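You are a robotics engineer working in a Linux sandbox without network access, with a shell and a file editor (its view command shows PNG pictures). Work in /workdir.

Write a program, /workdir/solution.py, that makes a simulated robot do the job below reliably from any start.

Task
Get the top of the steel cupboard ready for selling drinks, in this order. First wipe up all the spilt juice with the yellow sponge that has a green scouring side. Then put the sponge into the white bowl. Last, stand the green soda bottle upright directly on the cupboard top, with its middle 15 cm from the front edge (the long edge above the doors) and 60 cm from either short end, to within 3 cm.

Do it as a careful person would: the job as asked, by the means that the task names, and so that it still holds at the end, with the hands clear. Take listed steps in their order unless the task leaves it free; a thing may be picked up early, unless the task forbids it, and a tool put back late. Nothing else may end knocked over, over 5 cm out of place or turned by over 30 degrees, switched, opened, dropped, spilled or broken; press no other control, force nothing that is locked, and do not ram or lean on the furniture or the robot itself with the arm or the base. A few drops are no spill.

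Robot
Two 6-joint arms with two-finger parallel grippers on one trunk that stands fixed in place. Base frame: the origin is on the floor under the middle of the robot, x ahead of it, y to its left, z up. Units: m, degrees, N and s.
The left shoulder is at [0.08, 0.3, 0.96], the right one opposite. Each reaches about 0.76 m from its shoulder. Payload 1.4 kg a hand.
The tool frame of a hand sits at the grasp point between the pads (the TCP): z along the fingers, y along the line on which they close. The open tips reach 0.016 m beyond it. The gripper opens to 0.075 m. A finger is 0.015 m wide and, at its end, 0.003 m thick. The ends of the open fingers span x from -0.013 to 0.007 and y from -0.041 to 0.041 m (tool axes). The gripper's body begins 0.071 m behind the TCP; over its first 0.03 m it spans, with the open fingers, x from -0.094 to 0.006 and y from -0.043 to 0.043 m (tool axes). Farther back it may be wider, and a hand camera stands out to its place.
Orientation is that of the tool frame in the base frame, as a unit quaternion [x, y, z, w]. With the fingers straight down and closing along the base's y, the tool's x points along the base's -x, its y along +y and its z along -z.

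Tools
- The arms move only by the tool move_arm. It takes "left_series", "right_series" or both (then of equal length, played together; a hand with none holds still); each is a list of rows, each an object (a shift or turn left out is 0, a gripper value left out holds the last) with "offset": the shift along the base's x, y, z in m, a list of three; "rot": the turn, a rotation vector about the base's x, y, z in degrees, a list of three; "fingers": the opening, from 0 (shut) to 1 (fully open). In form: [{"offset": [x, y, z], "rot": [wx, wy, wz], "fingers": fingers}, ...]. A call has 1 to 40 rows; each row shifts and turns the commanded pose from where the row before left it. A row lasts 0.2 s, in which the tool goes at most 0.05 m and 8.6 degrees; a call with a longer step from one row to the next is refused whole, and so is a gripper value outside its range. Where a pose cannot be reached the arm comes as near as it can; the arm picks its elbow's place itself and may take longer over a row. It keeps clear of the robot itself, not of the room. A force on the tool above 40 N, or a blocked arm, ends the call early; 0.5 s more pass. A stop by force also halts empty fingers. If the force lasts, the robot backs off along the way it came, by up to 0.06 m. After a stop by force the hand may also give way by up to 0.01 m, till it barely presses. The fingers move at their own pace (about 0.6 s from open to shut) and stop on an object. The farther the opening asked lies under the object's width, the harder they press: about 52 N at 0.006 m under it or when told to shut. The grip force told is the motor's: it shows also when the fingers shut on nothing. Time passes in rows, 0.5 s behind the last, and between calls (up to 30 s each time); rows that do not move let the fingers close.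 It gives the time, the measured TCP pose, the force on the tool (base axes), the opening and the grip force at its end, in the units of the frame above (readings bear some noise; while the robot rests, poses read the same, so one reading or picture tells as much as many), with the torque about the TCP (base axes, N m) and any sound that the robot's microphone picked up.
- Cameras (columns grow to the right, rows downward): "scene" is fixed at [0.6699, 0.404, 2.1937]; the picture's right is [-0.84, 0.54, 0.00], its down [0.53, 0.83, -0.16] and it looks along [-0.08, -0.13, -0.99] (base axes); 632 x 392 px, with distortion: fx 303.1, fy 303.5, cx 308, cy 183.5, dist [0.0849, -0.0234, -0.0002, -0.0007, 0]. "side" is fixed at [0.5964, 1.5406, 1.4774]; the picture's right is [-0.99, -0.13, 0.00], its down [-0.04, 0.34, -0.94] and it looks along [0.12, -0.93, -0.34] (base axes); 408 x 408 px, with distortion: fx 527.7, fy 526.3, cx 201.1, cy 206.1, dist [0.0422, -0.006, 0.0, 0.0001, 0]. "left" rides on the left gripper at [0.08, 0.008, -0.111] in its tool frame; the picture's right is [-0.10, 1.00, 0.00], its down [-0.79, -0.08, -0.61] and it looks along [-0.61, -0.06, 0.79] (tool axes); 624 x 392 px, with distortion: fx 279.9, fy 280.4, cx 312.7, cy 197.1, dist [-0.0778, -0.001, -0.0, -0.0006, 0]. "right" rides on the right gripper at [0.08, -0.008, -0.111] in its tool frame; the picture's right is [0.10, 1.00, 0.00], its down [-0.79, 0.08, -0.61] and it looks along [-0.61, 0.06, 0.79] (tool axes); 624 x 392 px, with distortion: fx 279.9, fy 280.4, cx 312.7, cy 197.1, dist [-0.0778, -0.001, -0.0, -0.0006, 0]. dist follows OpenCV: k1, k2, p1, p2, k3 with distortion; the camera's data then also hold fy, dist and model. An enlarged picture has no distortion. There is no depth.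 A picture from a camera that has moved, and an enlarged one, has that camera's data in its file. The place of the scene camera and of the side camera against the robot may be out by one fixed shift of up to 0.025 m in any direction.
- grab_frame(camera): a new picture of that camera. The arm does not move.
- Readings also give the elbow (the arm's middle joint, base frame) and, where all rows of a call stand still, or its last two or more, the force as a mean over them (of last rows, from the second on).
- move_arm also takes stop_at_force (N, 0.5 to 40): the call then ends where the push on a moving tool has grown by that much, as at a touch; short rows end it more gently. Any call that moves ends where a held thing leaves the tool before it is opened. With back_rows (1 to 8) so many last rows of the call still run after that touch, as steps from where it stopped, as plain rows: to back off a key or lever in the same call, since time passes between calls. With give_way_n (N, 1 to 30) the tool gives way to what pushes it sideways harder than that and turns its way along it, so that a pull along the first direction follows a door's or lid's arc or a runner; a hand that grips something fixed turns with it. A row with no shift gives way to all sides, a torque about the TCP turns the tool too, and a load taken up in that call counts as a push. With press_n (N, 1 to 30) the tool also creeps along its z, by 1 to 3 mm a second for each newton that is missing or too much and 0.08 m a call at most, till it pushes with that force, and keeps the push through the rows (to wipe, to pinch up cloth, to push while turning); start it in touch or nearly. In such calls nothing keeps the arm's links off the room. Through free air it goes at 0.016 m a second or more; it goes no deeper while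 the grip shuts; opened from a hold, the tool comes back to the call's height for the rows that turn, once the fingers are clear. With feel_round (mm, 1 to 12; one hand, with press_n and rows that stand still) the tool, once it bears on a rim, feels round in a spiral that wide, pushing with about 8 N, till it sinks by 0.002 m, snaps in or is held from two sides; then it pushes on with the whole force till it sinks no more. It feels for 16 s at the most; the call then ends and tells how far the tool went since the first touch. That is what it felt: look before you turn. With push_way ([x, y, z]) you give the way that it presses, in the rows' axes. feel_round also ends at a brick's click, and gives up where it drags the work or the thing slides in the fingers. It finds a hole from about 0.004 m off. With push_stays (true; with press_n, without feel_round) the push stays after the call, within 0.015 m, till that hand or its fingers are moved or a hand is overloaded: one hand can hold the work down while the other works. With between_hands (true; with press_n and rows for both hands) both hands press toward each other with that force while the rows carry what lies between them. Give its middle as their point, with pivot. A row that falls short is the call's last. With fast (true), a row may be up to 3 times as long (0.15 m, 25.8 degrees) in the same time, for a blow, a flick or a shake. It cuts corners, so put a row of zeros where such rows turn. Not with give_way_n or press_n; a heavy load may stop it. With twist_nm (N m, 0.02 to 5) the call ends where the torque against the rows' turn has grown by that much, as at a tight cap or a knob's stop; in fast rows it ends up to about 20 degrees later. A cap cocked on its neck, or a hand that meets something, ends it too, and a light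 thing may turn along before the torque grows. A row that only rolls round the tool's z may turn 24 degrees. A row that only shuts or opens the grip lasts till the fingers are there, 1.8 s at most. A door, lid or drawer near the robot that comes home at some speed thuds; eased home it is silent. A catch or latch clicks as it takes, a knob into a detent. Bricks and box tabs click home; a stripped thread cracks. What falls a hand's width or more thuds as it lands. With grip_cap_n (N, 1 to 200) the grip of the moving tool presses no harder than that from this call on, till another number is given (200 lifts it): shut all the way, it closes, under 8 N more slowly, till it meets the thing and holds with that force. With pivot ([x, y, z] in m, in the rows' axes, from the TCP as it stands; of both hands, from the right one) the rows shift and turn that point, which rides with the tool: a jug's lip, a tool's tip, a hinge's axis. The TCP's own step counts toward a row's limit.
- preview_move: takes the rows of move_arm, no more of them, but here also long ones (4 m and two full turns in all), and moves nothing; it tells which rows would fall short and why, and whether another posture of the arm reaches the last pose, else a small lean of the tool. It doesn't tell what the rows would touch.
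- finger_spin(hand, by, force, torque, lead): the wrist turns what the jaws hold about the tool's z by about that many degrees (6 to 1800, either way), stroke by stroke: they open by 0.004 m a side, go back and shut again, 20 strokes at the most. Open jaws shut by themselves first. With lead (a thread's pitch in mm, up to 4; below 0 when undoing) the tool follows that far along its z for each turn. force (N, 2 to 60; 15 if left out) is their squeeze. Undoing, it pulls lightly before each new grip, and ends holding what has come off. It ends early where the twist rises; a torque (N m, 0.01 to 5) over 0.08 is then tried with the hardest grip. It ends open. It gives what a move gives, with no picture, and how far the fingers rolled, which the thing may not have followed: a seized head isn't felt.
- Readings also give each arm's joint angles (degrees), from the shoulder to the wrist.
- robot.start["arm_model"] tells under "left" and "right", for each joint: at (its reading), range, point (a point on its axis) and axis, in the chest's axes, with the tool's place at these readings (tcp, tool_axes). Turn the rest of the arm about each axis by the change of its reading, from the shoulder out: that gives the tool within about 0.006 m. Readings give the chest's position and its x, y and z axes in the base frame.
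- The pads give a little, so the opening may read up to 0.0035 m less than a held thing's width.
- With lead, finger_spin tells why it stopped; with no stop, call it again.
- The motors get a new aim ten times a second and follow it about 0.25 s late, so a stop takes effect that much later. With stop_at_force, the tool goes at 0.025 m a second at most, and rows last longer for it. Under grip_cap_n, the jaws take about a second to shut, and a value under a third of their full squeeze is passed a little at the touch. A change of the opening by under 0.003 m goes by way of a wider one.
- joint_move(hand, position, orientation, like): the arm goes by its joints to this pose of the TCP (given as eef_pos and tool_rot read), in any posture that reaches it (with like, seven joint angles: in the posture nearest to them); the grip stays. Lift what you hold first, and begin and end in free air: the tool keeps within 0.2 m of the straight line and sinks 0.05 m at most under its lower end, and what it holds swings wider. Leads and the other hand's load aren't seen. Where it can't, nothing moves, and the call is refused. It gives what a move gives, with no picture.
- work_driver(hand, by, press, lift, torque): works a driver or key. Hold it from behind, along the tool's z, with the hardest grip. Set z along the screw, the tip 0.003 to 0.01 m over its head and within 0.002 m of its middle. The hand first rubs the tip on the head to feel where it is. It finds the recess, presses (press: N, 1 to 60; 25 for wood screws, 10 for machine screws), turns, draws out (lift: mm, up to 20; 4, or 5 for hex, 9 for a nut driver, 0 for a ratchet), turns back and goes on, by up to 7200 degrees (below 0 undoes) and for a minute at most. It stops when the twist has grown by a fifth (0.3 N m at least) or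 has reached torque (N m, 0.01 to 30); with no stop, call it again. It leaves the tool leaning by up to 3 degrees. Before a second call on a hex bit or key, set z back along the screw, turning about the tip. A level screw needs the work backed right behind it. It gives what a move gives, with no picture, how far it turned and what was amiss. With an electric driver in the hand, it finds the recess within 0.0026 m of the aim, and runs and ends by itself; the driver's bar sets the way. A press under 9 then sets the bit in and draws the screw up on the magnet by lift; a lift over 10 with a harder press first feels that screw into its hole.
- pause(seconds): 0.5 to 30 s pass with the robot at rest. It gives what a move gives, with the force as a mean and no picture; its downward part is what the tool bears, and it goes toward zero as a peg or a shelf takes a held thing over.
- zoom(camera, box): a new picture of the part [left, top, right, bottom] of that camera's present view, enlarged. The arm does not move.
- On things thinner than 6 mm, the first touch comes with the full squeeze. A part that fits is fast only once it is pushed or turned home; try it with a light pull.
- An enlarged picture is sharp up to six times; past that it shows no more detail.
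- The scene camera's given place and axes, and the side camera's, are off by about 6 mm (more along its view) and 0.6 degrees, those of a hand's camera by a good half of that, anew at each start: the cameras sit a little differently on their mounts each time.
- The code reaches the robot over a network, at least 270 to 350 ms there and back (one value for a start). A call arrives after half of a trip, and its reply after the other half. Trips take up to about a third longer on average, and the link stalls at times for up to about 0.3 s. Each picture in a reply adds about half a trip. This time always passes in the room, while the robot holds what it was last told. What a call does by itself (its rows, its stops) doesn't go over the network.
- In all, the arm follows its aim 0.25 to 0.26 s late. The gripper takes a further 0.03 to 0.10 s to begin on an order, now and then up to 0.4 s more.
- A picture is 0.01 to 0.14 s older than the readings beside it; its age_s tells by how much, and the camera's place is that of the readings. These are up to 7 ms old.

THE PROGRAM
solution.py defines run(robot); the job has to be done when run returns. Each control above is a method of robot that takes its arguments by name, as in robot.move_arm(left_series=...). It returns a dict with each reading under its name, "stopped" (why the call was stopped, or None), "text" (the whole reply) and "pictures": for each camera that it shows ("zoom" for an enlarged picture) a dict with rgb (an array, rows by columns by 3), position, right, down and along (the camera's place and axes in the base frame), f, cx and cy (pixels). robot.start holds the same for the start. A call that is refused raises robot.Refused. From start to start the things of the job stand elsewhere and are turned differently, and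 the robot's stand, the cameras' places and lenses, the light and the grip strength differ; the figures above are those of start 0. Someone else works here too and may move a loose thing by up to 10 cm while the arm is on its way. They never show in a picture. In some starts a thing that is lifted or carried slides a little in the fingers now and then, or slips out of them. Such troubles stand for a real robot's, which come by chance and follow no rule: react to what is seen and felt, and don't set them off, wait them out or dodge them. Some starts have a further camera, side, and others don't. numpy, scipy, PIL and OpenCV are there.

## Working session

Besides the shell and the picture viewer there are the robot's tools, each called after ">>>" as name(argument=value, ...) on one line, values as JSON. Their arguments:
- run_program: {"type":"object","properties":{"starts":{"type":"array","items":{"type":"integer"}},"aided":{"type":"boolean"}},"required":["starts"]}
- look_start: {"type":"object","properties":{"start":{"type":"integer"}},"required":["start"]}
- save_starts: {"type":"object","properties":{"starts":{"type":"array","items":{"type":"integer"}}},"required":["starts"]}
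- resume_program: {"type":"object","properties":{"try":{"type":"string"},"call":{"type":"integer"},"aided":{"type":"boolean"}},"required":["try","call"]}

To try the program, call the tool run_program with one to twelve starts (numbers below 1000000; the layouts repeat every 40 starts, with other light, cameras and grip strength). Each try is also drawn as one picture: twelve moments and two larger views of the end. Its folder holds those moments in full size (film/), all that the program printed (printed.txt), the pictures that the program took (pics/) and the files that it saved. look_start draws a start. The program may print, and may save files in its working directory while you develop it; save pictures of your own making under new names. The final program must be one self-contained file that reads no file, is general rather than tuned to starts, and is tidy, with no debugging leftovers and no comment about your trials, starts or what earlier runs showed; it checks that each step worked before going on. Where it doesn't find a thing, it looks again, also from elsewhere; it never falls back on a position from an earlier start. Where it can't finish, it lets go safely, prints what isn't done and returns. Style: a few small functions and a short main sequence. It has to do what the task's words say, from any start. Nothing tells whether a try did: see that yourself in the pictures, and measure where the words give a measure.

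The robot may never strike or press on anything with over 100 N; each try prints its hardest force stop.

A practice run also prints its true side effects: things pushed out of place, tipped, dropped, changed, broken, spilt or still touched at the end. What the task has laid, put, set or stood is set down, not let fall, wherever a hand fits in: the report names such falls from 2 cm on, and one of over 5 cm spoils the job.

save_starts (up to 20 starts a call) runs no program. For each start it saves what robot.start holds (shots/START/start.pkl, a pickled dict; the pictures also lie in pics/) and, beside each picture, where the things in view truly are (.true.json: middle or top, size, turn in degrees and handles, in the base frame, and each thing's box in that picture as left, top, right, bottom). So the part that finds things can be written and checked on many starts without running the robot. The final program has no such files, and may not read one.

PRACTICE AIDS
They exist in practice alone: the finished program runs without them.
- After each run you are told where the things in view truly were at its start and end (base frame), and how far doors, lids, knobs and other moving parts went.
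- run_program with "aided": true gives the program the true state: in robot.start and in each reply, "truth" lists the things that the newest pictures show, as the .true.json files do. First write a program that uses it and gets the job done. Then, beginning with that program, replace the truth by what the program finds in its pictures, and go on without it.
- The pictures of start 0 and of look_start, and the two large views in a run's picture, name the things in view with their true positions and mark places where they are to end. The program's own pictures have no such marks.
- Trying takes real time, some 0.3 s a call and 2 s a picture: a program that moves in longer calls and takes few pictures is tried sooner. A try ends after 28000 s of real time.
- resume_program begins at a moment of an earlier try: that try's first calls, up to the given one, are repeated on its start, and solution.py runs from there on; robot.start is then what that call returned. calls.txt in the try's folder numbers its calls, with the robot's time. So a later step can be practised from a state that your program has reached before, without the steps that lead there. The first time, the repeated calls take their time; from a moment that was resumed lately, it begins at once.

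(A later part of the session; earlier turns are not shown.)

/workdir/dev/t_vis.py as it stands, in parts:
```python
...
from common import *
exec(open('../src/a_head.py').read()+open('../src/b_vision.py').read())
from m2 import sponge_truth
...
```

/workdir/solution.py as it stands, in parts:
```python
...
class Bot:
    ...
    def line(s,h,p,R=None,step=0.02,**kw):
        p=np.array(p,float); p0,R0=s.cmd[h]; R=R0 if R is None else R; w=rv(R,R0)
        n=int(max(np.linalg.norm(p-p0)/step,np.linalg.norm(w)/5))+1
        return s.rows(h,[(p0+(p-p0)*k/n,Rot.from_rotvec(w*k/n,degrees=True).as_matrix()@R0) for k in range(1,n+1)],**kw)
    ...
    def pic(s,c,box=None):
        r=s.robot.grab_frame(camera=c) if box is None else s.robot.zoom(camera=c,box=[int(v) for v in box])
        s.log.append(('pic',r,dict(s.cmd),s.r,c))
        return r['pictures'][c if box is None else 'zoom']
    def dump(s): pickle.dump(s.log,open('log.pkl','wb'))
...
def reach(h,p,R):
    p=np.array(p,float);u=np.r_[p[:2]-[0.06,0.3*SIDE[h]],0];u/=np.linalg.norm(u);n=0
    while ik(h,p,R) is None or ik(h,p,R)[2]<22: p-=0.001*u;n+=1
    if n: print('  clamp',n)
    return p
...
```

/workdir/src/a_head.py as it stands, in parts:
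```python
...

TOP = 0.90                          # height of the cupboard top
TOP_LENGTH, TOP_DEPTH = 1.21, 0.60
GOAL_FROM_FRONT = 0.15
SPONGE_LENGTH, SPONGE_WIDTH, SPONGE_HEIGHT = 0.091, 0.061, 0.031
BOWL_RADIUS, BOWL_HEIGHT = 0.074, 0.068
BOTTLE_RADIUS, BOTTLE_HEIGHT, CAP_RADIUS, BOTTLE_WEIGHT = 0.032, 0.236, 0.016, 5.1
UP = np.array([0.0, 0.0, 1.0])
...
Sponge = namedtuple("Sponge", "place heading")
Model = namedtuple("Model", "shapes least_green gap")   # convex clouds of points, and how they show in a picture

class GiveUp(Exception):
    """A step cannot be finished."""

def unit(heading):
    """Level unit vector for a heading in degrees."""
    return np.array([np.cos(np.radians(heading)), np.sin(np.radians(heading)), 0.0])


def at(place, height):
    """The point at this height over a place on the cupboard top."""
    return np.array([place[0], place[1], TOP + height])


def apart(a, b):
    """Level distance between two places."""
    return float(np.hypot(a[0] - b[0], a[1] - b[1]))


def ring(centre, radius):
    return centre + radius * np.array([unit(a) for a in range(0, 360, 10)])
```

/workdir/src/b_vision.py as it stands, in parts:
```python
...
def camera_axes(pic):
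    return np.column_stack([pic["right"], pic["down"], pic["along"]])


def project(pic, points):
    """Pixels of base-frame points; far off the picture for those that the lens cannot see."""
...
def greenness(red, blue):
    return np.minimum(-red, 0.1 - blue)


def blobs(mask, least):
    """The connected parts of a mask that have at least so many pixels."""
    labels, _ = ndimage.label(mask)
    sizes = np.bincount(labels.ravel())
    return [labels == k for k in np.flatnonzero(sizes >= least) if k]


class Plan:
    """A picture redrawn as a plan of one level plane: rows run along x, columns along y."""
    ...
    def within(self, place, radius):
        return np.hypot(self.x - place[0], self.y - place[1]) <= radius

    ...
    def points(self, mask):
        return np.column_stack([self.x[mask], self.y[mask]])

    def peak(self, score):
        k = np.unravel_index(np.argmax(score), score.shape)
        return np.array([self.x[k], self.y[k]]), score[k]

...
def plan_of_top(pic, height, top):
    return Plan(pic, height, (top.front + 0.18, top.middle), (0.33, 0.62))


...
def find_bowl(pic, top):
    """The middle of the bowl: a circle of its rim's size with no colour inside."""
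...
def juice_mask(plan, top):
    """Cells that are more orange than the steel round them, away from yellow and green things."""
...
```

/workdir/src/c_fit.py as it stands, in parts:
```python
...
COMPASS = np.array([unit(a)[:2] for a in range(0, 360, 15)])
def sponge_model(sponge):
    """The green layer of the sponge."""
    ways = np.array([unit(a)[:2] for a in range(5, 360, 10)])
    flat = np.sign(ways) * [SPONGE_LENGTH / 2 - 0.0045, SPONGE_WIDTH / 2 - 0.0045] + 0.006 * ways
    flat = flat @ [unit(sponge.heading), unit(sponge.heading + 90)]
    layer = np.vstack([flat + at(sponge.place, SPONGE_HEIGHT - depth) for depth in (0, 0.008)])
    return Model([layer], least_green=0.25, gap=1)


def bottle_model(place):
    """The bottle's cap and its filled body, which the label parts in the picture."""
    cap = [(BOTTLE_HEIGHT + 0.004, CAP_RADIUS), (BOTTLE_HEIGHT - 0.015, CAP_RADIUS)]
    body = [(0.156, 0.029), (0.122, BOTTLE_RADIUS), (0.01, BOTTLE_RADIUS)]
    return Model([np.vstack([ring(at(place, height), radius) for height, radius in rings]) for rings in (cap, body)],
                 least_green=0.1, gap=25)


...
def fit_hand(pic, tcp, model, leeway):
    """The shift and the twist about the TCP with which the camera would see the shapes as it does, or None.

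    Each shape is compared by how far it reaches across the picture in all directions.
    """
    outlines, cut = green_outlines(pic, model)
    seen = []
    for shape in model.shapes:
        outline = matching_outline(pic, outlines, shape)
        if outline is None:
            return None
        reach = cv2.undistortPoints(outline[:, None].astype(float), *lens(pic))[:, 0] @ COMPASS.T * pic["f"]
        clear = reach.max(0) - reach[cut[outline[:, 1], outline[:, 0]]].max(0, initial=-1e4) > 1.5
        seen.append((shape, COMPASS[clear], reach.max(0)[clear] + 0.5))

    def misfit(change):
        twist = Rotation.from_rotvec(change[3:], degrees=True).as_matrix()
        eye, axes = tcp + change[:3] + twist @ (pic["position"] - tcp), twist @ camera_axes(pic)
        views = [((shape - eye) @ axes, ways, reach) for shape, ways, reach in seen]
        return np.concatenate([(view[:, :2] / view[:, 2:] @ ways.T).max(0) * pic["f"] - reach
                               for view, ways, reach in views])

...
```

View /workdir/dev/v.png

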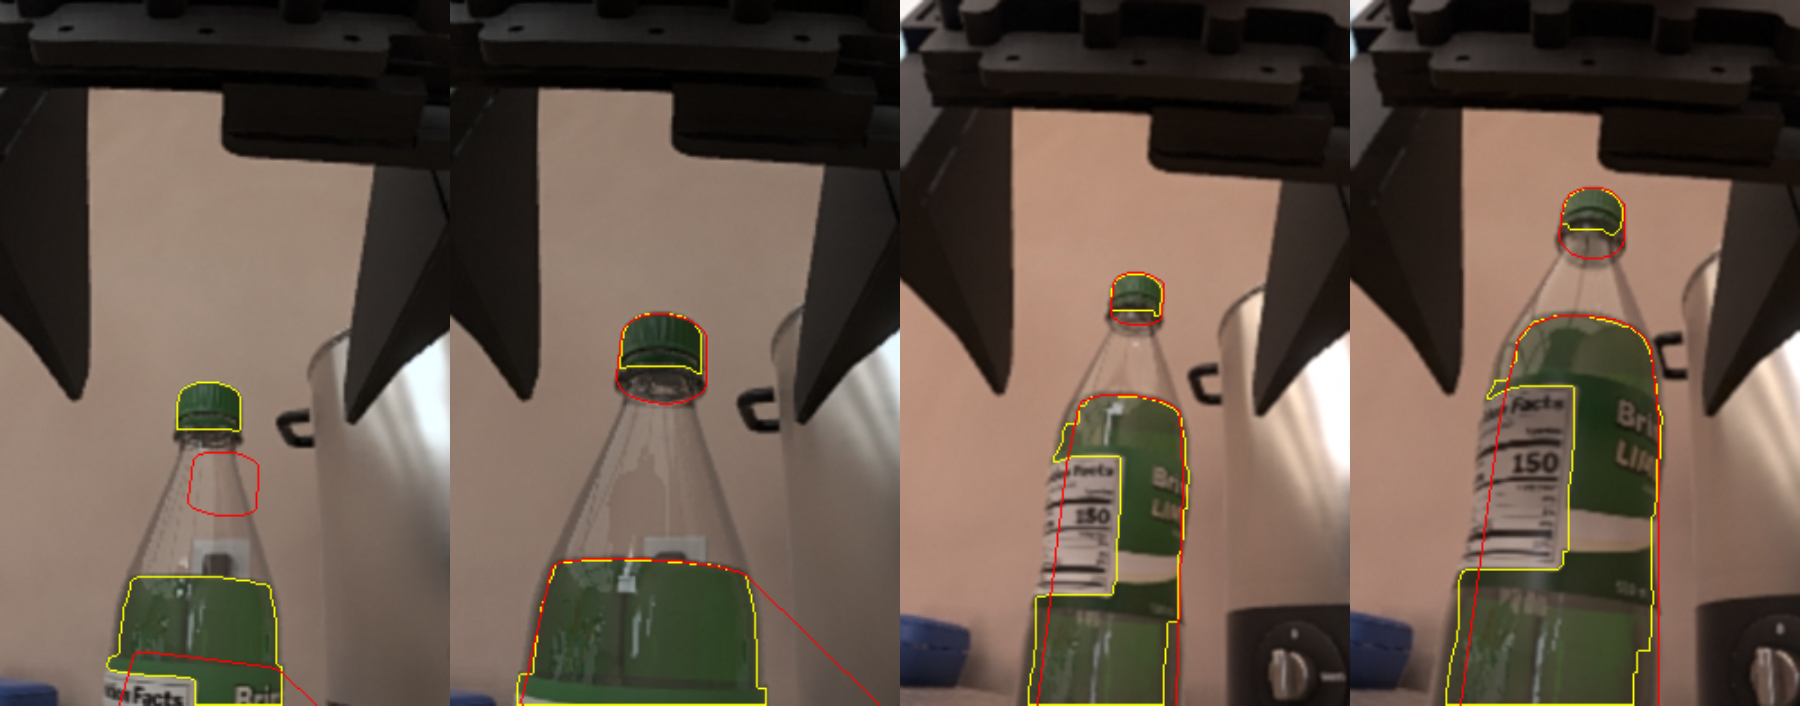

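```bash
cd /workdir && python3 - <<'EOF'
s=open('src/c_fit.py').read()
s=s.replace("return Model([layer], least_green=0.25, gap=1)","return Model([layer], least_green=0.25, gap=1, lowest=-1.1)")
s=s.replace("least_green=0.1, gap=25)","least_green=0.1, gap=25, lowest=-0.2)")
s=s.replace("cap = [(BOTTLE_HEIGHT + 0.004, CAP_RADIUS), (BOTTLE_HEIGHT - 0.015, CAP_RADIUS)]","cap = [(BOTTLE_HEIGHT, CAP_RADIUS - 0.001), (BOTTLE_HEIGHT - 0.012, CAP_RADIUS - 0.0005)]")
s=s.replace("""        seen.append((shape""","""        clear &= COMPASS @ upward > model.lowest
        seen.append((shape""")
s=s.replace("""    seen = []
""","""    upward = camera_axes(pic)[2, :2] / np.linalg.norm(camera_axes(pic)[2, :2])
    seen = []
""")
open('src/c_fit.py','w').write(s)
s=open('src/a_head.py').read()
s=s.replace('''Model = namedtuple("Model", "shapes least_green gap")   # convex clouds of points, and how they show in a picture''','''Model = namedtuple("Model", "shapes least_green gap lowest")    # convex clouds of points, and how they show''')
s=s.replace('''

def unit(''','''

class Upset(Exception):
    """Something was not as expected; the step starts afresh."""


def unit(''',1)
open('src/a_head.py','w').write(s)
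EOF
cat > src/d_arm.py <<'EOF'


# ---------------------------------------------------------------- the arms

UPPER_ARM, FOREARM, WRIST, FOREARM_KINK = 0.264, 0.25224, 0.0738, 13.76
SHOULDER_OUT, WRIST_TO_TCP = 0.02, np.array([0.044, 0.0, 0.1665])
LOWEST_JOINTS, HIGHEST_JOINTS = np.array([-140, -85, 22, -86, -86, -115]), np.array([140, 115, 170, 86, 86, 115])
STIFFNESS = np.array([80, 80, 80, 10, 10, 10])                  # N m per radian
STICTION = np.array([0.25, 0.75, 0.65, 0.6, 0.3, 0.3])          # degrees that each joint trails its aim


def tool(heading, pitch):
    """The axes of a hand that points along a heading, raised by pitch from straight down."""
    return Rotation.from_euler("ZY", [heading, 180 - pitch], degrees=True).as_matrix()


def turn_between(start, end):
    return Rotation.from_matrix(end @ start.T).as_rotvec(degrees=True)


def joints_for(base, place, axes):
    """The six joint angles for a TCP pose; with a straight elbow where it lies out of reach."""
    x, y, z = place - axes @ WRIST_TO_TCP - base
    swing = np.arctan2(y, x)
    lean, yaw, roll = (Rotation.from_euler("z", -swing) * Rotation.from_matrix(axes)).as_euler("YXZ")
    lean = (lean + np.pi / 4) % (2 * np.pi) - np.pi / 4
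    out, up = np.hypot(x, y) - SHOULDER_OUT - WRIST * np.sin(lean), z - WRIST * np.cos(lean)
    bend = np.arccos(np.clip((out ** 2 + up ** 2 - UPPER_ARM ** 2 - FOREARM ** 2) / (2 * UPPER_ARM * FOREARM), -1, 1))
    shoulder = np.arctan2(out, up) - np.arctan2(FOREARM * np.sin(bend), UPPER_ARM + FOREARM * np.cos(bend))
    elbow = bend + np.radians(FOREARM_KINK)
    return np.degrees([swing, shoulder, elbow, lean - shoulder - elbow, yaw, roll])


def pose_for(base, joints):
    swing, shoulder, elbow, wrist, yaw, roll = np.radians(joints)
    leans = np.array([shoulder, shoulder + elbow - np.radians(FOREARM_KINK), shoulder + elbow + wrist])
    links = np.array([UPPER_ARM, FOREARM, WRIST])
    axes = (Rotation.from_euler("z", swing) * Rotation.from_euler("YXZ", [leans[2], yaw, roll])).as_matrix()
    out = SHOULDER_OUT + links @ np.sin(leans)
    return base + out * unit(joints[0]) + links @ np.cos(leans) * UP + axes @ WRIST_TO_TCP, axes


def sag_per_newton(base, joints):
    """The degrees by which each joint's aim must lead to bear one newton at the TCP."""
    height = pose_for(base, joints)[0][2]
    levers = np.array([pose_for(base, joints + step)[0][2] - height for step in 0.1 * np.eye(6)]) / np.radians(0.1)
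    return np.degrees(levers / STIFFNESS)


class Arm:
    """One arm. Its poses are those of the overhead picture: the readings, shifted and twisted as last seen."""

    def __init__(self, robot, name):
        self.robot, self.name, self.reading = robot, name, robot.start
        self.side = 1 if name == "left" else -1
        self.base = np.array([0.06, 0.3 * self.side, 0.96])
        self.shift, self.twist = np.zeros(3), np.eye(3)
        self.aim = self.read()
        self.load, self.trim = 0.0, np.zeros(6)
        self.holding = False

    def read(self):
        return (np.array(self.reading[self.name + "_eef_pos"]),
                Rotation.from_quat(self.reading[self.name + "_tool_rot"]).as_matrix())

    def pose(self):
        place, axes = self.read()
        return place + self.shift, self.twist @ axes

    def width(self):
        return self.reading[self.name + "_width"]

    def outward(self, place):
        """The heading from the arm's base to a place."""
        return np.degrees(np.arctan2(place[1] - self.base[1], place[0] - self.base[0]))

    def joints(self, place, axes):
        return joints_for(self.base, place - self.shift, self.twist.T @ axes)

    def reaches(self, place, axes, margin=0):
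        joints = self.joints(place, axes)
        return (joints > LOWEST_JOINTS + margin).all() and (joints < HIGHEST_JOINTS - margin).all()

    def nearest_joints(self, place, axes):
        """The joint angles for a pose, drawn in toward the arm's base as far as is needed."""
        for back in np.arange(0, 0.06, 0.001):
            joints = self.joints(place - back * unit(self.outward(place)), axes)
            if joints[2] >= LOWEST_JOINTS[2]:
                break
        return np.clip(joints, LOWEST_JOINTS, HIGHEST_JOINTS)

    def send(self, poses, fingers=None, **options):
        rows = []
        for place, axes in poses:
            rows.append({"offset": (place - self.aim[0]).tolist(), "rot": turn_between(self.aim[1], axes).tolist()})
            if fingers is not None:
                rows[-1]["fingers"] = fingers
            self.aim = place, axes
        for first in range(0, len(rows), 40):
            self.reading = self.robot.move_arm(**{self.name + "_series": rows[first:first + 40]}, **options)
            if self.reading["stopped"]:
                self.aim = self.read()
                raise Upset(f"the {self.name} arm stopped: {self.reading['stopped']}")
        if self.holding and self.width() < 0.015:
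            raise Upset("the fingers are empty")

    def follow(self, corners, speed, load, fingers=None):
        """Go smoothly through joint angles. The aims lead by what friction and the load hold back."""
        now = joints_for(self.base, *self.read())
        lead = joints_for(self.base, *self.aim) - now - self.trim - self.load * sag_per_newton(self.base, now)
        friction = np.clip(lead, -STICTION, STICTION)
        unexplained = lead - friction
        corners = np.array([now, *corners])
        length = np.linalg.norm(np.diff([pose_for(self.base, q)[0] for q in corners], axis=0), axis=1).sum()
        turn = np.linalg.norm(np.diff(corners, axis=0), axis=1).sum()
        count = 2 + int(max(7.5 * length / speed, turn / 5.5) + 1.2 * abs(load - self.load))
        poses = []
        for share in (1 - np.cos(np.linspace(0, np.pi, count + 1)[1:])) / 2:
            joints = np.array([np.interp(share, np.linspace(0, 1, len(corners)), q) for q in corners.T])
            friction, now = np.clip(friction + 4 * (joints - now), -STICTION, STICTION), joints
            sag = (self.load + share * (load - self.load)) * sag_per_newton(self.base, joints)
            aim = joints + friction + sag + self.trim + (1 - share) * unexplained
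            poses.append(pose_for(self.base, np.clip(aim, LOWEST_JOINTS - 1.5, HIGHEST_JOINTS + 1.5)))
        self.load = load
        self.send(poses, fingers)
        note('  move', self.name, 'rows', count, 'load', load, 'at', self.pose()[0], 'err', (1000 * (self.read()[0] - pose_for(self.base, now)[0])).round(1), 'dq', (joints_for(self.base, *self.read()) - now).round(1), 'w', self.width())

    def swing(self, place, axes, speed=0.25, fingers=None):
        """Go to a pose by the joints, through free air."""
        self.follow([self.nearest_joints(place, axes)], speed, self.load, fingers)

    def slide(self, place, axes=None, speed=0.1, load=None):
        """Go to a pose in a straight line. The load is a weight to bear, or below zero a push down."""
        start, start_axes = self.pose()
        turn = np.zeros(3) if axes is None else turn_between(start_axes, axes)
        shares = np.linspace(0, 1, 2 + int(np.linalg.norm(place - start) / 0.02))[1:]
        self.follow([self.nearest_joints(start + share * (place - start),
                                         Rotation.from_rotvec(share * turn, degrees=True).as_matrix() @ start_axes)
                     for share in shares], speed, self.load if load is None else load)

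    def settle(self, place, axes, within=0.003):
        """Trim the aims till the free hand rests at a pose."""
        goal = self.nearest_joints(place, axes)
        for _ in range(3):
            if np.linalg.norm(pose_for(self.base, goal)[0] - self.read()[0]) < within:
                return
            self.trim = np.clip(self.trim + 0.7 * (goal - joints_for(self.base, *self.read())), -2.5, 2.5)
            self.follow([goal], 0.05, self.load)

    def grip(self, opening, **options):
        self.send([self.aim] * 2, opening, **options)

    def picture(self):
        """The hand camera's picture, with the place and axes that the camera has as last seen."""
        pic = self.robot.grab_frame(camera=self.name)["pictures"][self.name]
        place = self.read()[0]
        return {**pic, "position": place + self.shift + self.twist @ (pic["position"] - place),
                **{axis: self.twist @ pic[axis] for axis in ("right", "down", "along")}}

    def align(self, model, leeway):
        """Learn from the hand's picture how the hand really stands to a thing; returns the change."""
        fit = fit_hand(self.picture(), self.pose()[0], model, leeway)
        if fit is None or np.linalg.norm(fit[0]) > 0.02 + 2 * leeway:
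            raise Upset("the thing is not where it was")
        self.shift, self.twist = self.shift + fit[0], fit[1] @ self.twist
        note('  aligned', (1000 * self.shift).round(1), turn_between(np.eye(3), self.twist).round(1))
        return np.linalg.norm(fit[0])

    def rest(self):
        """Draw back in front of the cupboard, out of the overhead camera's way."""
        self.twist, self.trim = np.eye(3), np.zeros(6)
        self.swing(np.array([0.33, 0.35 * self.side, 1.03]) + self.shift, tool(0, 30))
EOF
cat > src/e_job.py <<'EOF'


# ---------------------------------------------------------------- looking round

class Workplace:
    """The arms, the cameras and the cupboard top."""

    def __init__(self, robot):
        self.robot = robot
        self.arms = self.left, self.right = Arm(robot, "left"), Arm(robot, "right")
        self.top = None

    def overhead(self):
        return self.robot.grab_frame(camera="scene")["pictures"]["scene"]

    def close_up(self, place, radius):
        pic = self.robot.start["pictures"]["scene"]
        pixels = np.clip(project(pic, ring(at(place, 0.03), radius)), 0, pic["rgb"].shape[1::-1])
        box = [int(v) for v in (*pixels.min(0), *pixels.max(0))]
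        return self.robot.zoom(camera="scene", box=box)["pictures"]["zoom"]

    def views(self):
        """Pictures of the top, each from somewhere else."""
        yield self.overhead()
        yield self.overhead()
        for arm in self.arms:
            if not arm.holding:
                for heading in (0, -30 * arm.side):
                    arm.swing(np.array([0.36, 0.25 * arm.side, 1.13]) + arm.shift, tool(heading, 28))
                    pic = arm.picture()
                    arm.rest()
                    yield pic
        if "side" in self.robot.start["pictures"]:
            yield self.robot.grab_frame(camera="side")["pictures"]["side"]

    def find(self, name, finder):
        for pic in self.views():
            found = finder(pic, self.top) if self.top else finder(pic)
            if found is not None:
                note('found', name, found if name != 'juice' else (found.mean(0), len(found)))
                return found
        raise GiveUp(f"I cannot find the {name}")


def attempts(step, work, count=6):
    """Run a step till it tells that it is done; after an upset, let go, draw back and begin it again."""
    for _ in range(count):
        try:
            if step():
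                return
        except Upset as upset:
            print("Trying again:", upset)
            withdraw(work)
    raise GiveUp("it did not work in several attempts")


def withdraw(work):
    for arm in work.arms:
        place, axes = arm.pose()
        if place[0] > 0.37:
            arm.holding = False
            arm.slide(place, load=0)
            arm.grip(1)
            arm.slide(place - 0.07 * axes[:, 2] + 0.01 * UP)
            arm.rest()


# ---------------------------------------------------------------- the sponge

GRIP_PITCH, GRIP_HEIGHT, GRIP_BACK = 51, 0.025, 0.022
SPONGE_AHEAD = 0.033        # squeezed at its rear, the sponge's middle lies this far ahead of the TCP


def sponge_pose(place, heading, up=0.0):
    """The hand's pose to take a sponge at its rear, or on the way down to that."""
    return at(place, GRIP_HEIGHT + up) - (GRIP_BACK + 0.4 * up) * unit(heading), tool(heading, GRIP_PITCH)


def lengthwise(arm, sponge):
    """The heading along the sponge that points away from the arm."""
    outward = arm.outward(sponge.place)
    return outward + (sponge.heading - outward + 90) % 180 - 90


def can_take(arm, place, heading, margin):
    return all(arm.reaches(*sponge_pose(place, heading, up), margin) for up in (0, 0.04))


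def free_place(work, pic, wish, farthest):
    """The spot of bare steel with room for the sponge that lies nearest to the wish."""
    plan = plan_of_top(pic, 0, work.top)
    taken = (plan.red + plan.blue > 0.2) | (plan.blue > 0.3) | ~plan.on(work.top, 0.005)
    bowl = find_bowl(pic, work.top)
    if bowl is not None:
        taken |= plan.within(bowl, BOWL_RADIUS + 0.01)
    room = ndimage.distance_transform_edt(~ndimage.binary_opening(taken, iterations=2)) * plan.step
    beyond = np.maximum(np.hypot(plan.x - work.left.base[0], plan.y - work.left.base[1]) - farthest, 0)
    return plan.peak(4 * np.minimum(room, 0.065) - 4 * beyond - np.hypot(plan.x - wish[0], plan.y - wish[1]))[0]


def turn_sponge(arm, sponge, goal):
    """With the fingertips on its back, draw the sponge to the goal and turn it to point at the arm."""
    def tips(place, heading, up=0.0):
        return at(place, SPONGE_HEIGHT + 0.009 + up) - 0.013 * unit(heading), tool(heading, 46)

    outward = arm.outward(sponge.place)
    off = lengthwise(arm, sponge) - arm.outward(goal)
    turn = -np.sign(off) * np.clip(abs(off) - 10, 0, 65)
    headings = [outward - share * turn for share in (0.5, 0.4, 0.3, 0.2, 0.1)]
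    heading = next((h for h in headings if arm.reaches(*tips(sponge.place, h, 0.03), 4)), outward)
    while abs(turn) > 5 and not arm.reaches(*tips(goal, heading + turn), 2):
        turn *= 0.9
    note('turn', turn, 'from', heading, 'to', goal)
    arm.swing(*tips(sponge.place, heading, 0.03), fingers=0.5)
    arm.align(sponge_model(sponge), 0.006)
    arm.slide(*tips(sponge.place, heading, 0.01))
    arm.slide(*tips(sponge.place, heading), load=-3.0)
    arm.slide(*tips(goal, heading + turn), speed=0.05)
    arm.slide(*tips(goal, heading + turn, 0.05), load=0)
    arm.grip(1)


def take_sponge(work):
    """Take the sponge by its long sides. One that lies awkwardly is only turned; returns whether it is held."""
    arm = work.left
    sponge = work.find("sponge", find_sponge)
    heading = lengthwise(arm, sponge)
    if not can_take(arm, sponge.place, heading, 0):
        goal = free_place(work, work.overhead(), sponge.place, 0.55)
        arm.swing(*sponge_pose(sponge.place, arm.outward(sponge.place), 0.07), fingers=1)
        arm.align(sponge_model(sponge), 0.015)
        turn_sponge(arm, sponge, goal)
        arm.rest()
        return False
    arm.swing(*sponge_pose(sponge.place, heading, 0.07), fingers=1)
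    arm.align(sponge_model(sponge), 0.015)
    if not can_take(arm, sponge.place, heading, 0):
        arm.rest()
        return False
    for _ in range(3):
        arm.slide(*sponge_pose(sponge.place, heading, 0.04))
        arm.settle(*sponge_pose(sponge.place, heading, 0.04))
        if arm.align(sponge_model(sponge), 0.006) < 0.005:
            break
    arm.slide(*sponge_pose(sponge.place, heading), speed=0.05)
    arm.settle(*sponge_pose(sponge.place, heading), within=0.004)
    mark('before grip')
    arm.grip(0, grip_cap_n=10)
    arm.holding = True
    arm.slide(arm.pose()[0] + 0.035 * UP, speed=0.06)
    mark('lifted')
    return True


def holding_pose(place, heading, height, pitch=GRIP_PITCH):
    """The hand's pose that puts the held sponge's middle over a place, its underside at a height."""
    return at(place, GRIP_HEIGHT + height) - SPONGE_AHEAD * unit(heading), tool(heading, pitch)


def carry(work, place, bowl):
    """Bring the held sponge over a place, high enough to pass the bowl."""
    arm = work.left
    start = arm.pose()[0]
    way = np.linspace(start, at(place, 0), 12)
    height = 0.03 if min(apart(point, bowl) for point in way) > 0.15 else BOWL_HEIGHT + 0.02
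    arm.slide(at(start, GRIP_HEIGHT + height), load=0)
    arm.slide(*holding_pose(place, arm.outward(place), height), speed=0.15)


def track_sponge(work, pic):
    """Correct the left hand's place by the far end of the sponge that it holds."""
    arm = work.left
    place, axes = arm.pose()
    along = axes @ tool(0, GRIP_PITCH)[0]
    end = place + (SPONGE_AHEAD + SPONGE_LENGTH / 2) * along + (SPONGE_HEIGHT - GRIP_HEIGHT) * UP
    plan = Plan(pic, end[2] - TOP, end, 0.1, 0.001)
    parts = blobs((greenness(plan.red, plan.blue) > 0.2) & plan.seen & plan.within(end, 0.07), 500)
    if parts:
        heading = np.degrees(np.arctan2(along[1], along[0]))
        ways = np.array([unit(heading)[:2], unit(heading + 90)[:2]])
        ahead, aside = ((plan.points(max(parts, key=np.sum)) - end[:2]) @ ways.T).T
        tip = np.percentile(ahead, 98)
        right, left = np.percentile(aside[ahead > tip - 0.02], [2, 98])
        note('track', round(1000 * tip), round(500 * (left + right)), 'width', round(1000 * (left - right)))
        if left - right > SPONGE_WIDTH - 0.015:
            arm.shift = arm.shift + np.r_[np.array([tip, (left + right) / 2]) @ ways, 0]


def wipe(work, juice, bowl):
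    """Draw the sponge sideways over the juice, row by row."""
    arm = work.left
    middle = juice.mean(0)
    heading = arm.outward(middle)
    ways = np.array([unit(heading)[:2], unit(heading + 90)[:2]])
    ahead, aside = ((juice - middle) @ ways.T).T
    spare = SPONGE_LENGTH / 2 - 0.02
    rows = sorted([ahead.min() + spare, ahead.max() - spare])
    sides = [aside.max() + 0.015, aside.min() - 0.015]

    def spot(row, side):
        place = middle + np.array([row, side]) @ ways
        while apart(place + (SPONGE_LENGTH / 2) * ways[0], bowl) < BOWL_RADIUS + 0.005:
            place = place - 0.003 * ways[0]
        return place

    start = spot(rows[0], sides[0] + 0.03)
    carry(work, start, bowl)
    track_sponge(work, work.overhead())
    arm.slide(*holding_pose(start, heading, 0.003))
    arm.slide(*holding_pose(start, heading, 0), load=-2.0)
    mark('pressing')
    for row, side in ((0, 1), (1, 1), (1, 0), (0, 0)):
        arm.slide(*holding_pose(spot(rows[row], sides[side]), heading, 0), speed=0.07)
        mark('stroke')


def wipe_up(work):
    """Wipe till no juice is to be seen."""
    juice = spill = work.find("juice", find_juice)
    middle = spill.mean(0)

    def step():
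        nonlocal juice
        if not work.left.holding and not take_sponge(work):
            return False
        pic = work.overhead()
        aside = free_place(work, pic, middle + [-0.04, 0.24], 0.6)
        bowl = find_bowl(pic, work.top)
        bowl = work.bowl = work.bowl if bowl is None else bowl
        wipe(work, juice, bowl)
        carry(work, aside, bowl)
        plan = Plan(work.close_up(middle, 0.15), 0, middle, 0.13, 0.001)
        left_over = ndimage.binary_opening(juice_mask(plan, work.top) & plan.within(middle, 0.1), iterations=2)
        note('left over', left_over.sum())
        if left_over.sum() > 15:
            juice = plan.points(left_over)
        return left_over.sum() <= 15

    work.bowl = work.find("bowl", find_bowl)
    attempts(step, work, 10)


def stow_sponge(work):
    """Lay the sponge into the bowl."""
    arm = work.left

    def over(bowl, height, back=0.0):
        heading = arm.outward(bowl)
        pitch = np.interp(apart(bowl - arm.shift[:2], arm.base), [0.68, 0.77], [GRIP_PITCH + 2, 72])
        return at(bowl, height + np.interp(pitch, [55, 70], [0.057, 0.066])) - (0.028 + back) * unit(heading), tool(heading, pitch)

    def step():
        if not arm.holding and not take_sponge(work):
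            return False
        bowl = work.find("bowl", find_bowl)
        arm.slide(at(arm.pose()[0], 0.11))
        for back in (0.1, 0.0, 0.0):
            arm.slide(*over(bowl, 0.05, back), speed=0.15)
            pic = work.overhead()
            track_sponge(work, pic)
            seen = find_bowl(pic, work.top)
            note('bowl', seen)
            moved = seen is not None and apart(seen, bowl) > 0.01
            bowl = seen if moved else bowl
            if not back and not moved:
                break
        arm.slide(*over(bowl, 0.035))
        arm.settle(*over(bowl, 0.035), within=0.005)
        arm.slide(*over(bowl, 0), speed=0.04)
        mark('in bowl')
        arm.holding = False
        for opening in np.arange(arm.width() / 0.075 + 0.1, 0.9, 0.1):
            arm.grip(float(opening))
        mark('released')
        arm.slide(*over(bowl, 0.06, 0.03))
        arm.rest()
        return sponge_in_bowl(work)

    attempts(step, work)


def sponge_in_bowl(work):
    bowl = work.find("bowl", find_bowl)
    plan = Plan(work.close_up(bowl, 0.15), 0.05, bowl, 0.13)
    sponge = ((greenness(plan.red, plan.blue) > 0.2) | (plan.blue < -0.6)) & plan.seen
    inside = (sponge & plan.within(bowl, BOWL_RADIUS)).sum() * plan.step ** 2
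    outside = (sponge & plan.within(bowl, BOWL_RADIUS + 0.03)).sum() * plan.step ** 2 - inside
    note('in bowl', inside, outside)
    return inside > 0.4 * SPONGE_LENGTH * SPONGE_WIDTH and outside < 0.15 * inside


# ---------------------------------------------------------------- the bottle

BOTTLE_GRIP_HEIGHT, BOTTLE_GRIP_DEPTH, BOTTLE_PITCH = 0.125, 0.008, 85


def bottle_pose(arm, place, back=0.0, up=0.0):
    heading = arm.outward(place)
    return (at(place, BOTTLE_GRIP_HEIGHT + up) + (BOTTLE_GRIP_DEPTH - back) * unit(heading),
            tool(heading, BOTTLE_PITCH))


def take_bottle(arm, place):
    arm.swing(*bottle_pose(arm, place, 0.12, 0.015), fingers=1)
    arm.align(bottle_model(place), 0.01)
    for _ in range(3):
        arm.slide(*bottle_pose(arm, place, 0.07))
        arm.settle(*bottle_pose(arm, place, 0.07))
        if arm.align(bottle_model(place), 0.005) < 0.006:
            break
    arm.slide(*bottle_pose(arm, place, 0.05), speed=0.05)
    arm.settle(*bottle_pose(arm, place, 0.05), within=0.002)
    arm.slide(*bottle_pose(arm, place), speed=0.05)
    mark('before grip')
    arm.grip(0, grip_cap_n=40)
    mark('gripped')
    arm.holding = True
    arm.slide(*bottle_pose(arm, place, up=0.005), load=BOTTLE_WEIGHT - 0.5)
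    arm.slide(*bottle_pose(arm, place, up=0.03), speed=0.04, load=BOTTLE_WEIGHT)
    arm.settle(*bottle_pose(arm, place, up=0.03), within=0.008)
    mark('lifted')


def set_bottle_down(arm, place):
    arm.slide(*bottle_pose(arm, place, up=0.025), speed=0.08)
    mark('over')
    arm.slide(*bottle_pose(arm, place, up=-0.004), speed=0.03)
    mark('down')
    arm.trim = np.zeros(6)
    arm.slide(*bottle_pose(arm, place, up=-0.004), load=0)
    mark('unloaded')
    arm.holding = False
    arm.grip(0.88)
    arm.grip(1)
    mark('open')
    here, axes = arm.pose()
    arm.slide(here - 0.1 * unit(arm.outward(place)), speed=0.06)
    mark('back')
    arm.rest()


def stand_bottle(work):
    """Stand the bottle at its place; correct it till it is seen there."""
    goal = np.array([work.top.front + GOAL_FROM_FRONT, work.top.middle])
    work.right.shift = work.left.shift * [1, 1, 0]

    def step():
        place = work.find("bottle", find_bottle)
        note('bottle off', (1000 * (place - goal)).round(1))
        if apart(place, goal) < 0.012:
            return True
        arm = min(work.arms, key=lambda arm: max(apart(place, arm.base), apart(goal, arm.base)))
        take_bottle(arm, place)
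        set_bottle_down(arm, goal)
        return False

    attempts(step, work)


# ---------------------------------------------------------------- the job

def run(robot):
    work = Workplace(robot)
    steps = [(wipe_up, "wiping up the juice"), (stow_sponge, "putting the sponge into the bowl"),
             (stand_bottle, "standing the bottle at its place")]
    try:
        for arm in work.arms:
            arm.slide(arm.pose()[0] + [-0.02, 0, 0.08], speed=0.2)
            arm.rest()
        work.top = work.find("cupboard top", find_top)
        while steps:
            steps[0][0](work)
            steps.pop(0)
        print("The job is done.")
    except (GiveUp, Upset, robot.Refused) as trouble:
        print(f"Not done: {'; '.join(words for _, words in steps)} ({trouble}).")
        withdraw(work)
EOF
cat > src/z_dev.py <<'EOF'


# ---- development wrapper
import sys, pickle, traceback
np.set_printoptions(precision=4, suppress=True, linewidth=220)
_real_run, _LOG, _ST = run, [], {}
def note(*a): print(*a)
def _truth(names=('sponge', 'soda bottle', 'cereal bowl')):
    T = {t['name']: t for t in _ST['r'].get('truth', [])}; o = []
    for n in names:
        if n in T:
            t = T[n]; o.append(f"{n[:6]} {t['centre']}" + (f" tilt {t['tilt']}" if t.get('tilt') else '') + (f" foot {t['foot_top_z'][0]}" if n == 'soda bottle' else ''))
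            if n == 'sponge' and 'corners' in t:
                c = np.array(t['corners']); e = max([c[1]-c[0]+c[2]-c[3], c[2]-c[1]+c[3]-c[0]], key=lambda v: np.linalg.norm(v[:2]))
                o[-1] += f" yaw {np.degrees(np.arctan2(e[1], e[0])) % 180:.0f}"
    return ' | '.join(o)
def mark(tag):
    print('MARK', tag, 't', _ST['r'].get('t'), 'call', _ST['n'], _truth())
    if tag in SNAP and 'side' in _ST['robot'].start['pictures']:
        p = _ST['robot'].start['pictures']['side']; c = np.array(_ST['r'][_ST['hand'] + '_eef_pos'])
        uv = np.clip(project(p, c + 0.14 * np.r_[np.eye(3), -np.eye(3)]), 0, p['rgb'].shape[1::-1])
        try: _ST['robot'].zoom(camera='side', box=[int(v) for v in (*uv.min(0), *uv.max(0))])
        except Exception as e: print('snap failed', e)
class _Rec:
    def __init__(s, robot): s._r = robot; s.start = robot.start; s.Refused = robot.Refused
    def __getattr__(s, name):
        def call(**kw):
            r = getattr(s._r, name)(**kw); _ST['n'] += 1
            if 't' in r: _ST['r'] = r
            if name == 'move_arm': _ST['hand'] = 'left' if 'left_series' in kw else 'right'
            if name in ('grab_frame', 'zoom'): _LOG.append(('pic', r, kw, _ST['r'], kw['camera']))
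            else: _LOG.append((name, r, kw))
            if r.get('stopped') or any('reach' in k or 'sound' in k or 'hear' in k for k in r):
                print('!!', {k: v for k, v in r.items() if not k.startswith(('left_', 'right_', 'chest', 'truth', 'text', 'pictures'))}, _truth())
            return r
        return call
def run(robot):
    sys.stdout = open('out.txt', 'w'); rec = _Rec(robot); _ST.update(r=robot.start, n=0, robot=rec); _LOG.append(('start', robot.start, None))
    try: mark('start'); _real_run(rec); mark('end')
    except Exception: traceback.print_exc(file=sys.stdout)
    finally:
        pickle.dump(_LOG, open('log.pkl', 'wb')); sys.stdout.flush(); sys.stdout = sys.__stdout__
        for l in open('out.txt'):
            if l.startswith(('Trying', 'Not done', 'The job', 'Traceback')): print(l.rstrip()[:150])
SNAP = ()
EOF
cat > build.sh <<'EOF'
#!/bin/bash
cd /workdir
if [ "$1" = final ]; then cat src/[a-e]_*.py | grep -vE '^\s*(note|mark)\(' > solution.py
else cat src/[a-e]_*.py src/z_dev.py > solution.py; [ -n "$1" ] && echo "$1" >> solution.py; fi
python3 -m py_compile solution.py && wc -l solution.py
EOF
chmod +x build.sh && ./build.sh && cd dev && python3 -c "
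exec(open('../solution.py').read())
b=np.array([0.06,0.3,0.96])
for p,h,pt in (([0.33,0.35,1.03],0,30),([0.36,0.25,1.13],0,28),([0.36,0.25,1.13],-30,28),([0.38,0.3,0.965],0,0),([0.45,0.3,1.04],0,85)):
    q=joints_for(b,np.array(p),tool(h,pt));print(q,pose_for(b,q)[0],sag_per_newton(b,q))
"
```

```text
939 solution.py
[ 12.5366 -16.2133 109.238   57.5704   6.2307  10.9002] [0.33 0.35 1.03] [-0.     -0.1823 -0.2349 -0.4589  0.0496  0.0001]
[-10.8577   0.1836  70.1129  82.1304  -5.0736  -9.612 ] [0.36 0.25 1.13] [ 0.     -0.2035 -0.2028 -0.4158 -0.0369  0.0001]
[-6.5085  1.2039 68.8274 83.973  10.7858 20.9948] [0.36 0.25 1.13] [ 0.     -0.2033 -0.1992 -0.3908  0.0815  0.0001]
[ 0.     20.3414 83.9266 75.732   0.      0.    ] [0.38  0.3   0.965] [ 0.     -0.2149 -0.149   0.2533  0.0008  0.    ]
[  0.     -21.4984 148.8269 -32.3285   0.       0.    ] [0.45 0.3  1.04] [ 0.     -0.265  -0.3342 -1.3493  0.0001  0.0002]
```

>>> run_program(starts=[8,0], aided=true)

```text
start 8: the program ran to its end; ended at 120 s after 61 calls; force stops 0; side effects: sponge is still touched; picture: runs/009_start8/film.png
truly, at the start (base frame, m): sponge middle [0.603, 0.264, 0.916]; cereal bowl middle [0.809, 0.237, 0.934], turned 52.0 degrees; soda bottle middle [0.62, -0.15, 1.02], turned 0.0 degrees; steel cupboard top top [0.792, 0.1, 0.9], turned -90.0 degrees; plastic plate middle [0.62, -0.15, 0.906], turned 0.0 degrees; lid middle [0.62, -0.15, 1.132], turned 0.0 degrees; dish cloth middle [0.701, 0.519, 0.901]; left steel cupboard sliding door middle [0.542, 0.366, 0.528], slid to 0.0 (shut 0.0, open 0.44); urn tap lever middle [0.753, -0.28, 1.073], turned to 0.0 degrees (shut 0.0, open 60.0); right steel cupboard sliding door middle [0.564, -0.166,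 0.528], slid to 0.0 (shut 0.0, open 0.44); urn heat dial middle [0.8, -0.22, 0.951], turned to 180.0 degrees (shut 180.0, open 0.0)
truly, at the end (base frame, m): sponge middle [0.348, 0.349, 1.002]; cereal bowl middle [0.807, 0.237, 0.934], turned 49.0 degrees; soda bottle middle [0.62, -0.15, 1.02], turned 0.0 degrees; steel cupboard top top [0.792, 0.1, 0.9], turned -90.0 degrees; lid middle [0.62, -0.15, 1.132], turned 0.0 degrees; plastic plate middle [0.62, -0.15, 0.906], turned 0.0 degrees; dish cloth middle [0.701, 0.519, 0.901]; urn tap lever middle [0.753, -0.28, 1.073], turned to 0.0 degrees (shut 0.0, open 60.0)
truly, parts that move: left steel cupboard sliding door slides from 0 (shut) to 440 (open) mm: 0 at the start, 0 to 0 on the way, 0 at the end; urn tap lever turns from 0 (shut) to 60 (open) degrees: 0 at the start, 0 to 0 on the way, 0 at the end; right steel cupboard sliding door slides from 0 (shut) to 440 (open) mm: 0 at the start, 0 to 0 on the way, 0 at the end; urn heat dial turns from 180 (shut) to 0 (open) degrees: 180 at the start, 180 to 180 on the way, 180 at the end; lunch box clip turns from 0 (shut) to 95 (open) degrees: 0 at the start, 0 to 0 on the way, 0 at the end; lunch box lid turns from 0 (shut) to 105 (open) degrees: -0 at the start, -0 to -0 on the way, -0 at the end; spray bottle trigger turns from 0 (shut) to 20 (open) degrees: -0 at the start, -0 to -0 on the way, -0 at the end
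Not done: putting the sponge into the bowl; standing the bottle at its place (I cannot find the sponge).

start 0: the program ran to its end; ended at 141 s after 75 calls; force stops 0; side effects: sponge is still touched; picture: runs/009_start0/film.png
truly, at the start (base frame, m): sponge middle [0.548, 0.253, 0.916]; cereal bowl middle [0.725, 0.216, 0.934], turned -179.0 degrees; soda bottle middle [0.57, -0.15, 1.02], turned 0.0 degrees; steel cupboard top top [0.742, 0.1, 0.9], turned -90.0 degrees; plastic plate middle [0.57, -0.15, 0.906], turned 0.0 degrees; dish cloth middle [0.651, 0.519, 0.901]; lid middle [0.57, -0.15, 1.132], turned 0.0 degrees; urn tap lever middle [0.703, -0.28, 1.073], turned to 0.0 degrees (shut 0.0, open 60.0); urn heat dial middle [0.75, -0.22, 0.951], turned to 180.0 degrees (shut 180.0, open 0.0); left steel cupboard sliding door middle [0.492, 0.366, 0.528], slid to 0.0 (shut 0.0, open 0.44); right steel cupboard sliding door middle [0.514, -0.166, 0.528], slid to 0.0 (shut 0.0, open 0.44)
truly, at the end (base frame, m): sponge middle [0.346, 0.35, 1.011]; cereal bowl middle [0.721, 0.217, 0.934], turned -173.0 degrees; soda bottle middle [0.57, -0.15, 1.02], turned 0.0 degrees; steel cupboard top top [0.742, 0.1, 0.9], turned -90.0 degrees; lid middle [0.57, -0.15, 1.132], turned 0.0 degrees; plastic plate middle [0.57, -0.15, 0.906], turned 0.0 degrees; urn tap lever middle [0.703, -0.28, 1.073], turned to 0.0 degrees (shut 0.0, open 60.0); dish cloth middle [0.651, 0.519, 0.901]; urn heat dial middle [0.75, -0.22, 0.951], turned to 180.0 degrees (shut 180.0, open 0.0)
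truly, parts that move: urn tap lever turns from 0 (shut) to 60 (open) degrees: 0 at the start, 0 to 0 on the way, 0 at the end; urn heat dial turns from 180 (shut) to 0 (open) degrees: 180 at the start, 180 to 180 on the way, 180 at the end; left steel cupboard sliding door slides from 0 (shut) to 440 (open) mm: 0 at the start, 0 to 0 on the way, 0 at the end; right steel cupboard sliding door slides from 0 (shut) to 440 (open) mm: 0 at the start, 0 to 0 on the way, 0 at the end; lunch box clip turns from 0 (shut) to 95 (open) degrees: 0 at the start, 0 to 0 on the way, 0 at the end; lunch box lid turns from 0 (shut) to 105 (open) degrees: -0 at the start, -0 to -0 on the way, -0 at the end
Not done: putting the sponge into the bowl; standing the bottle at its place (I cannot find the sponge).
```

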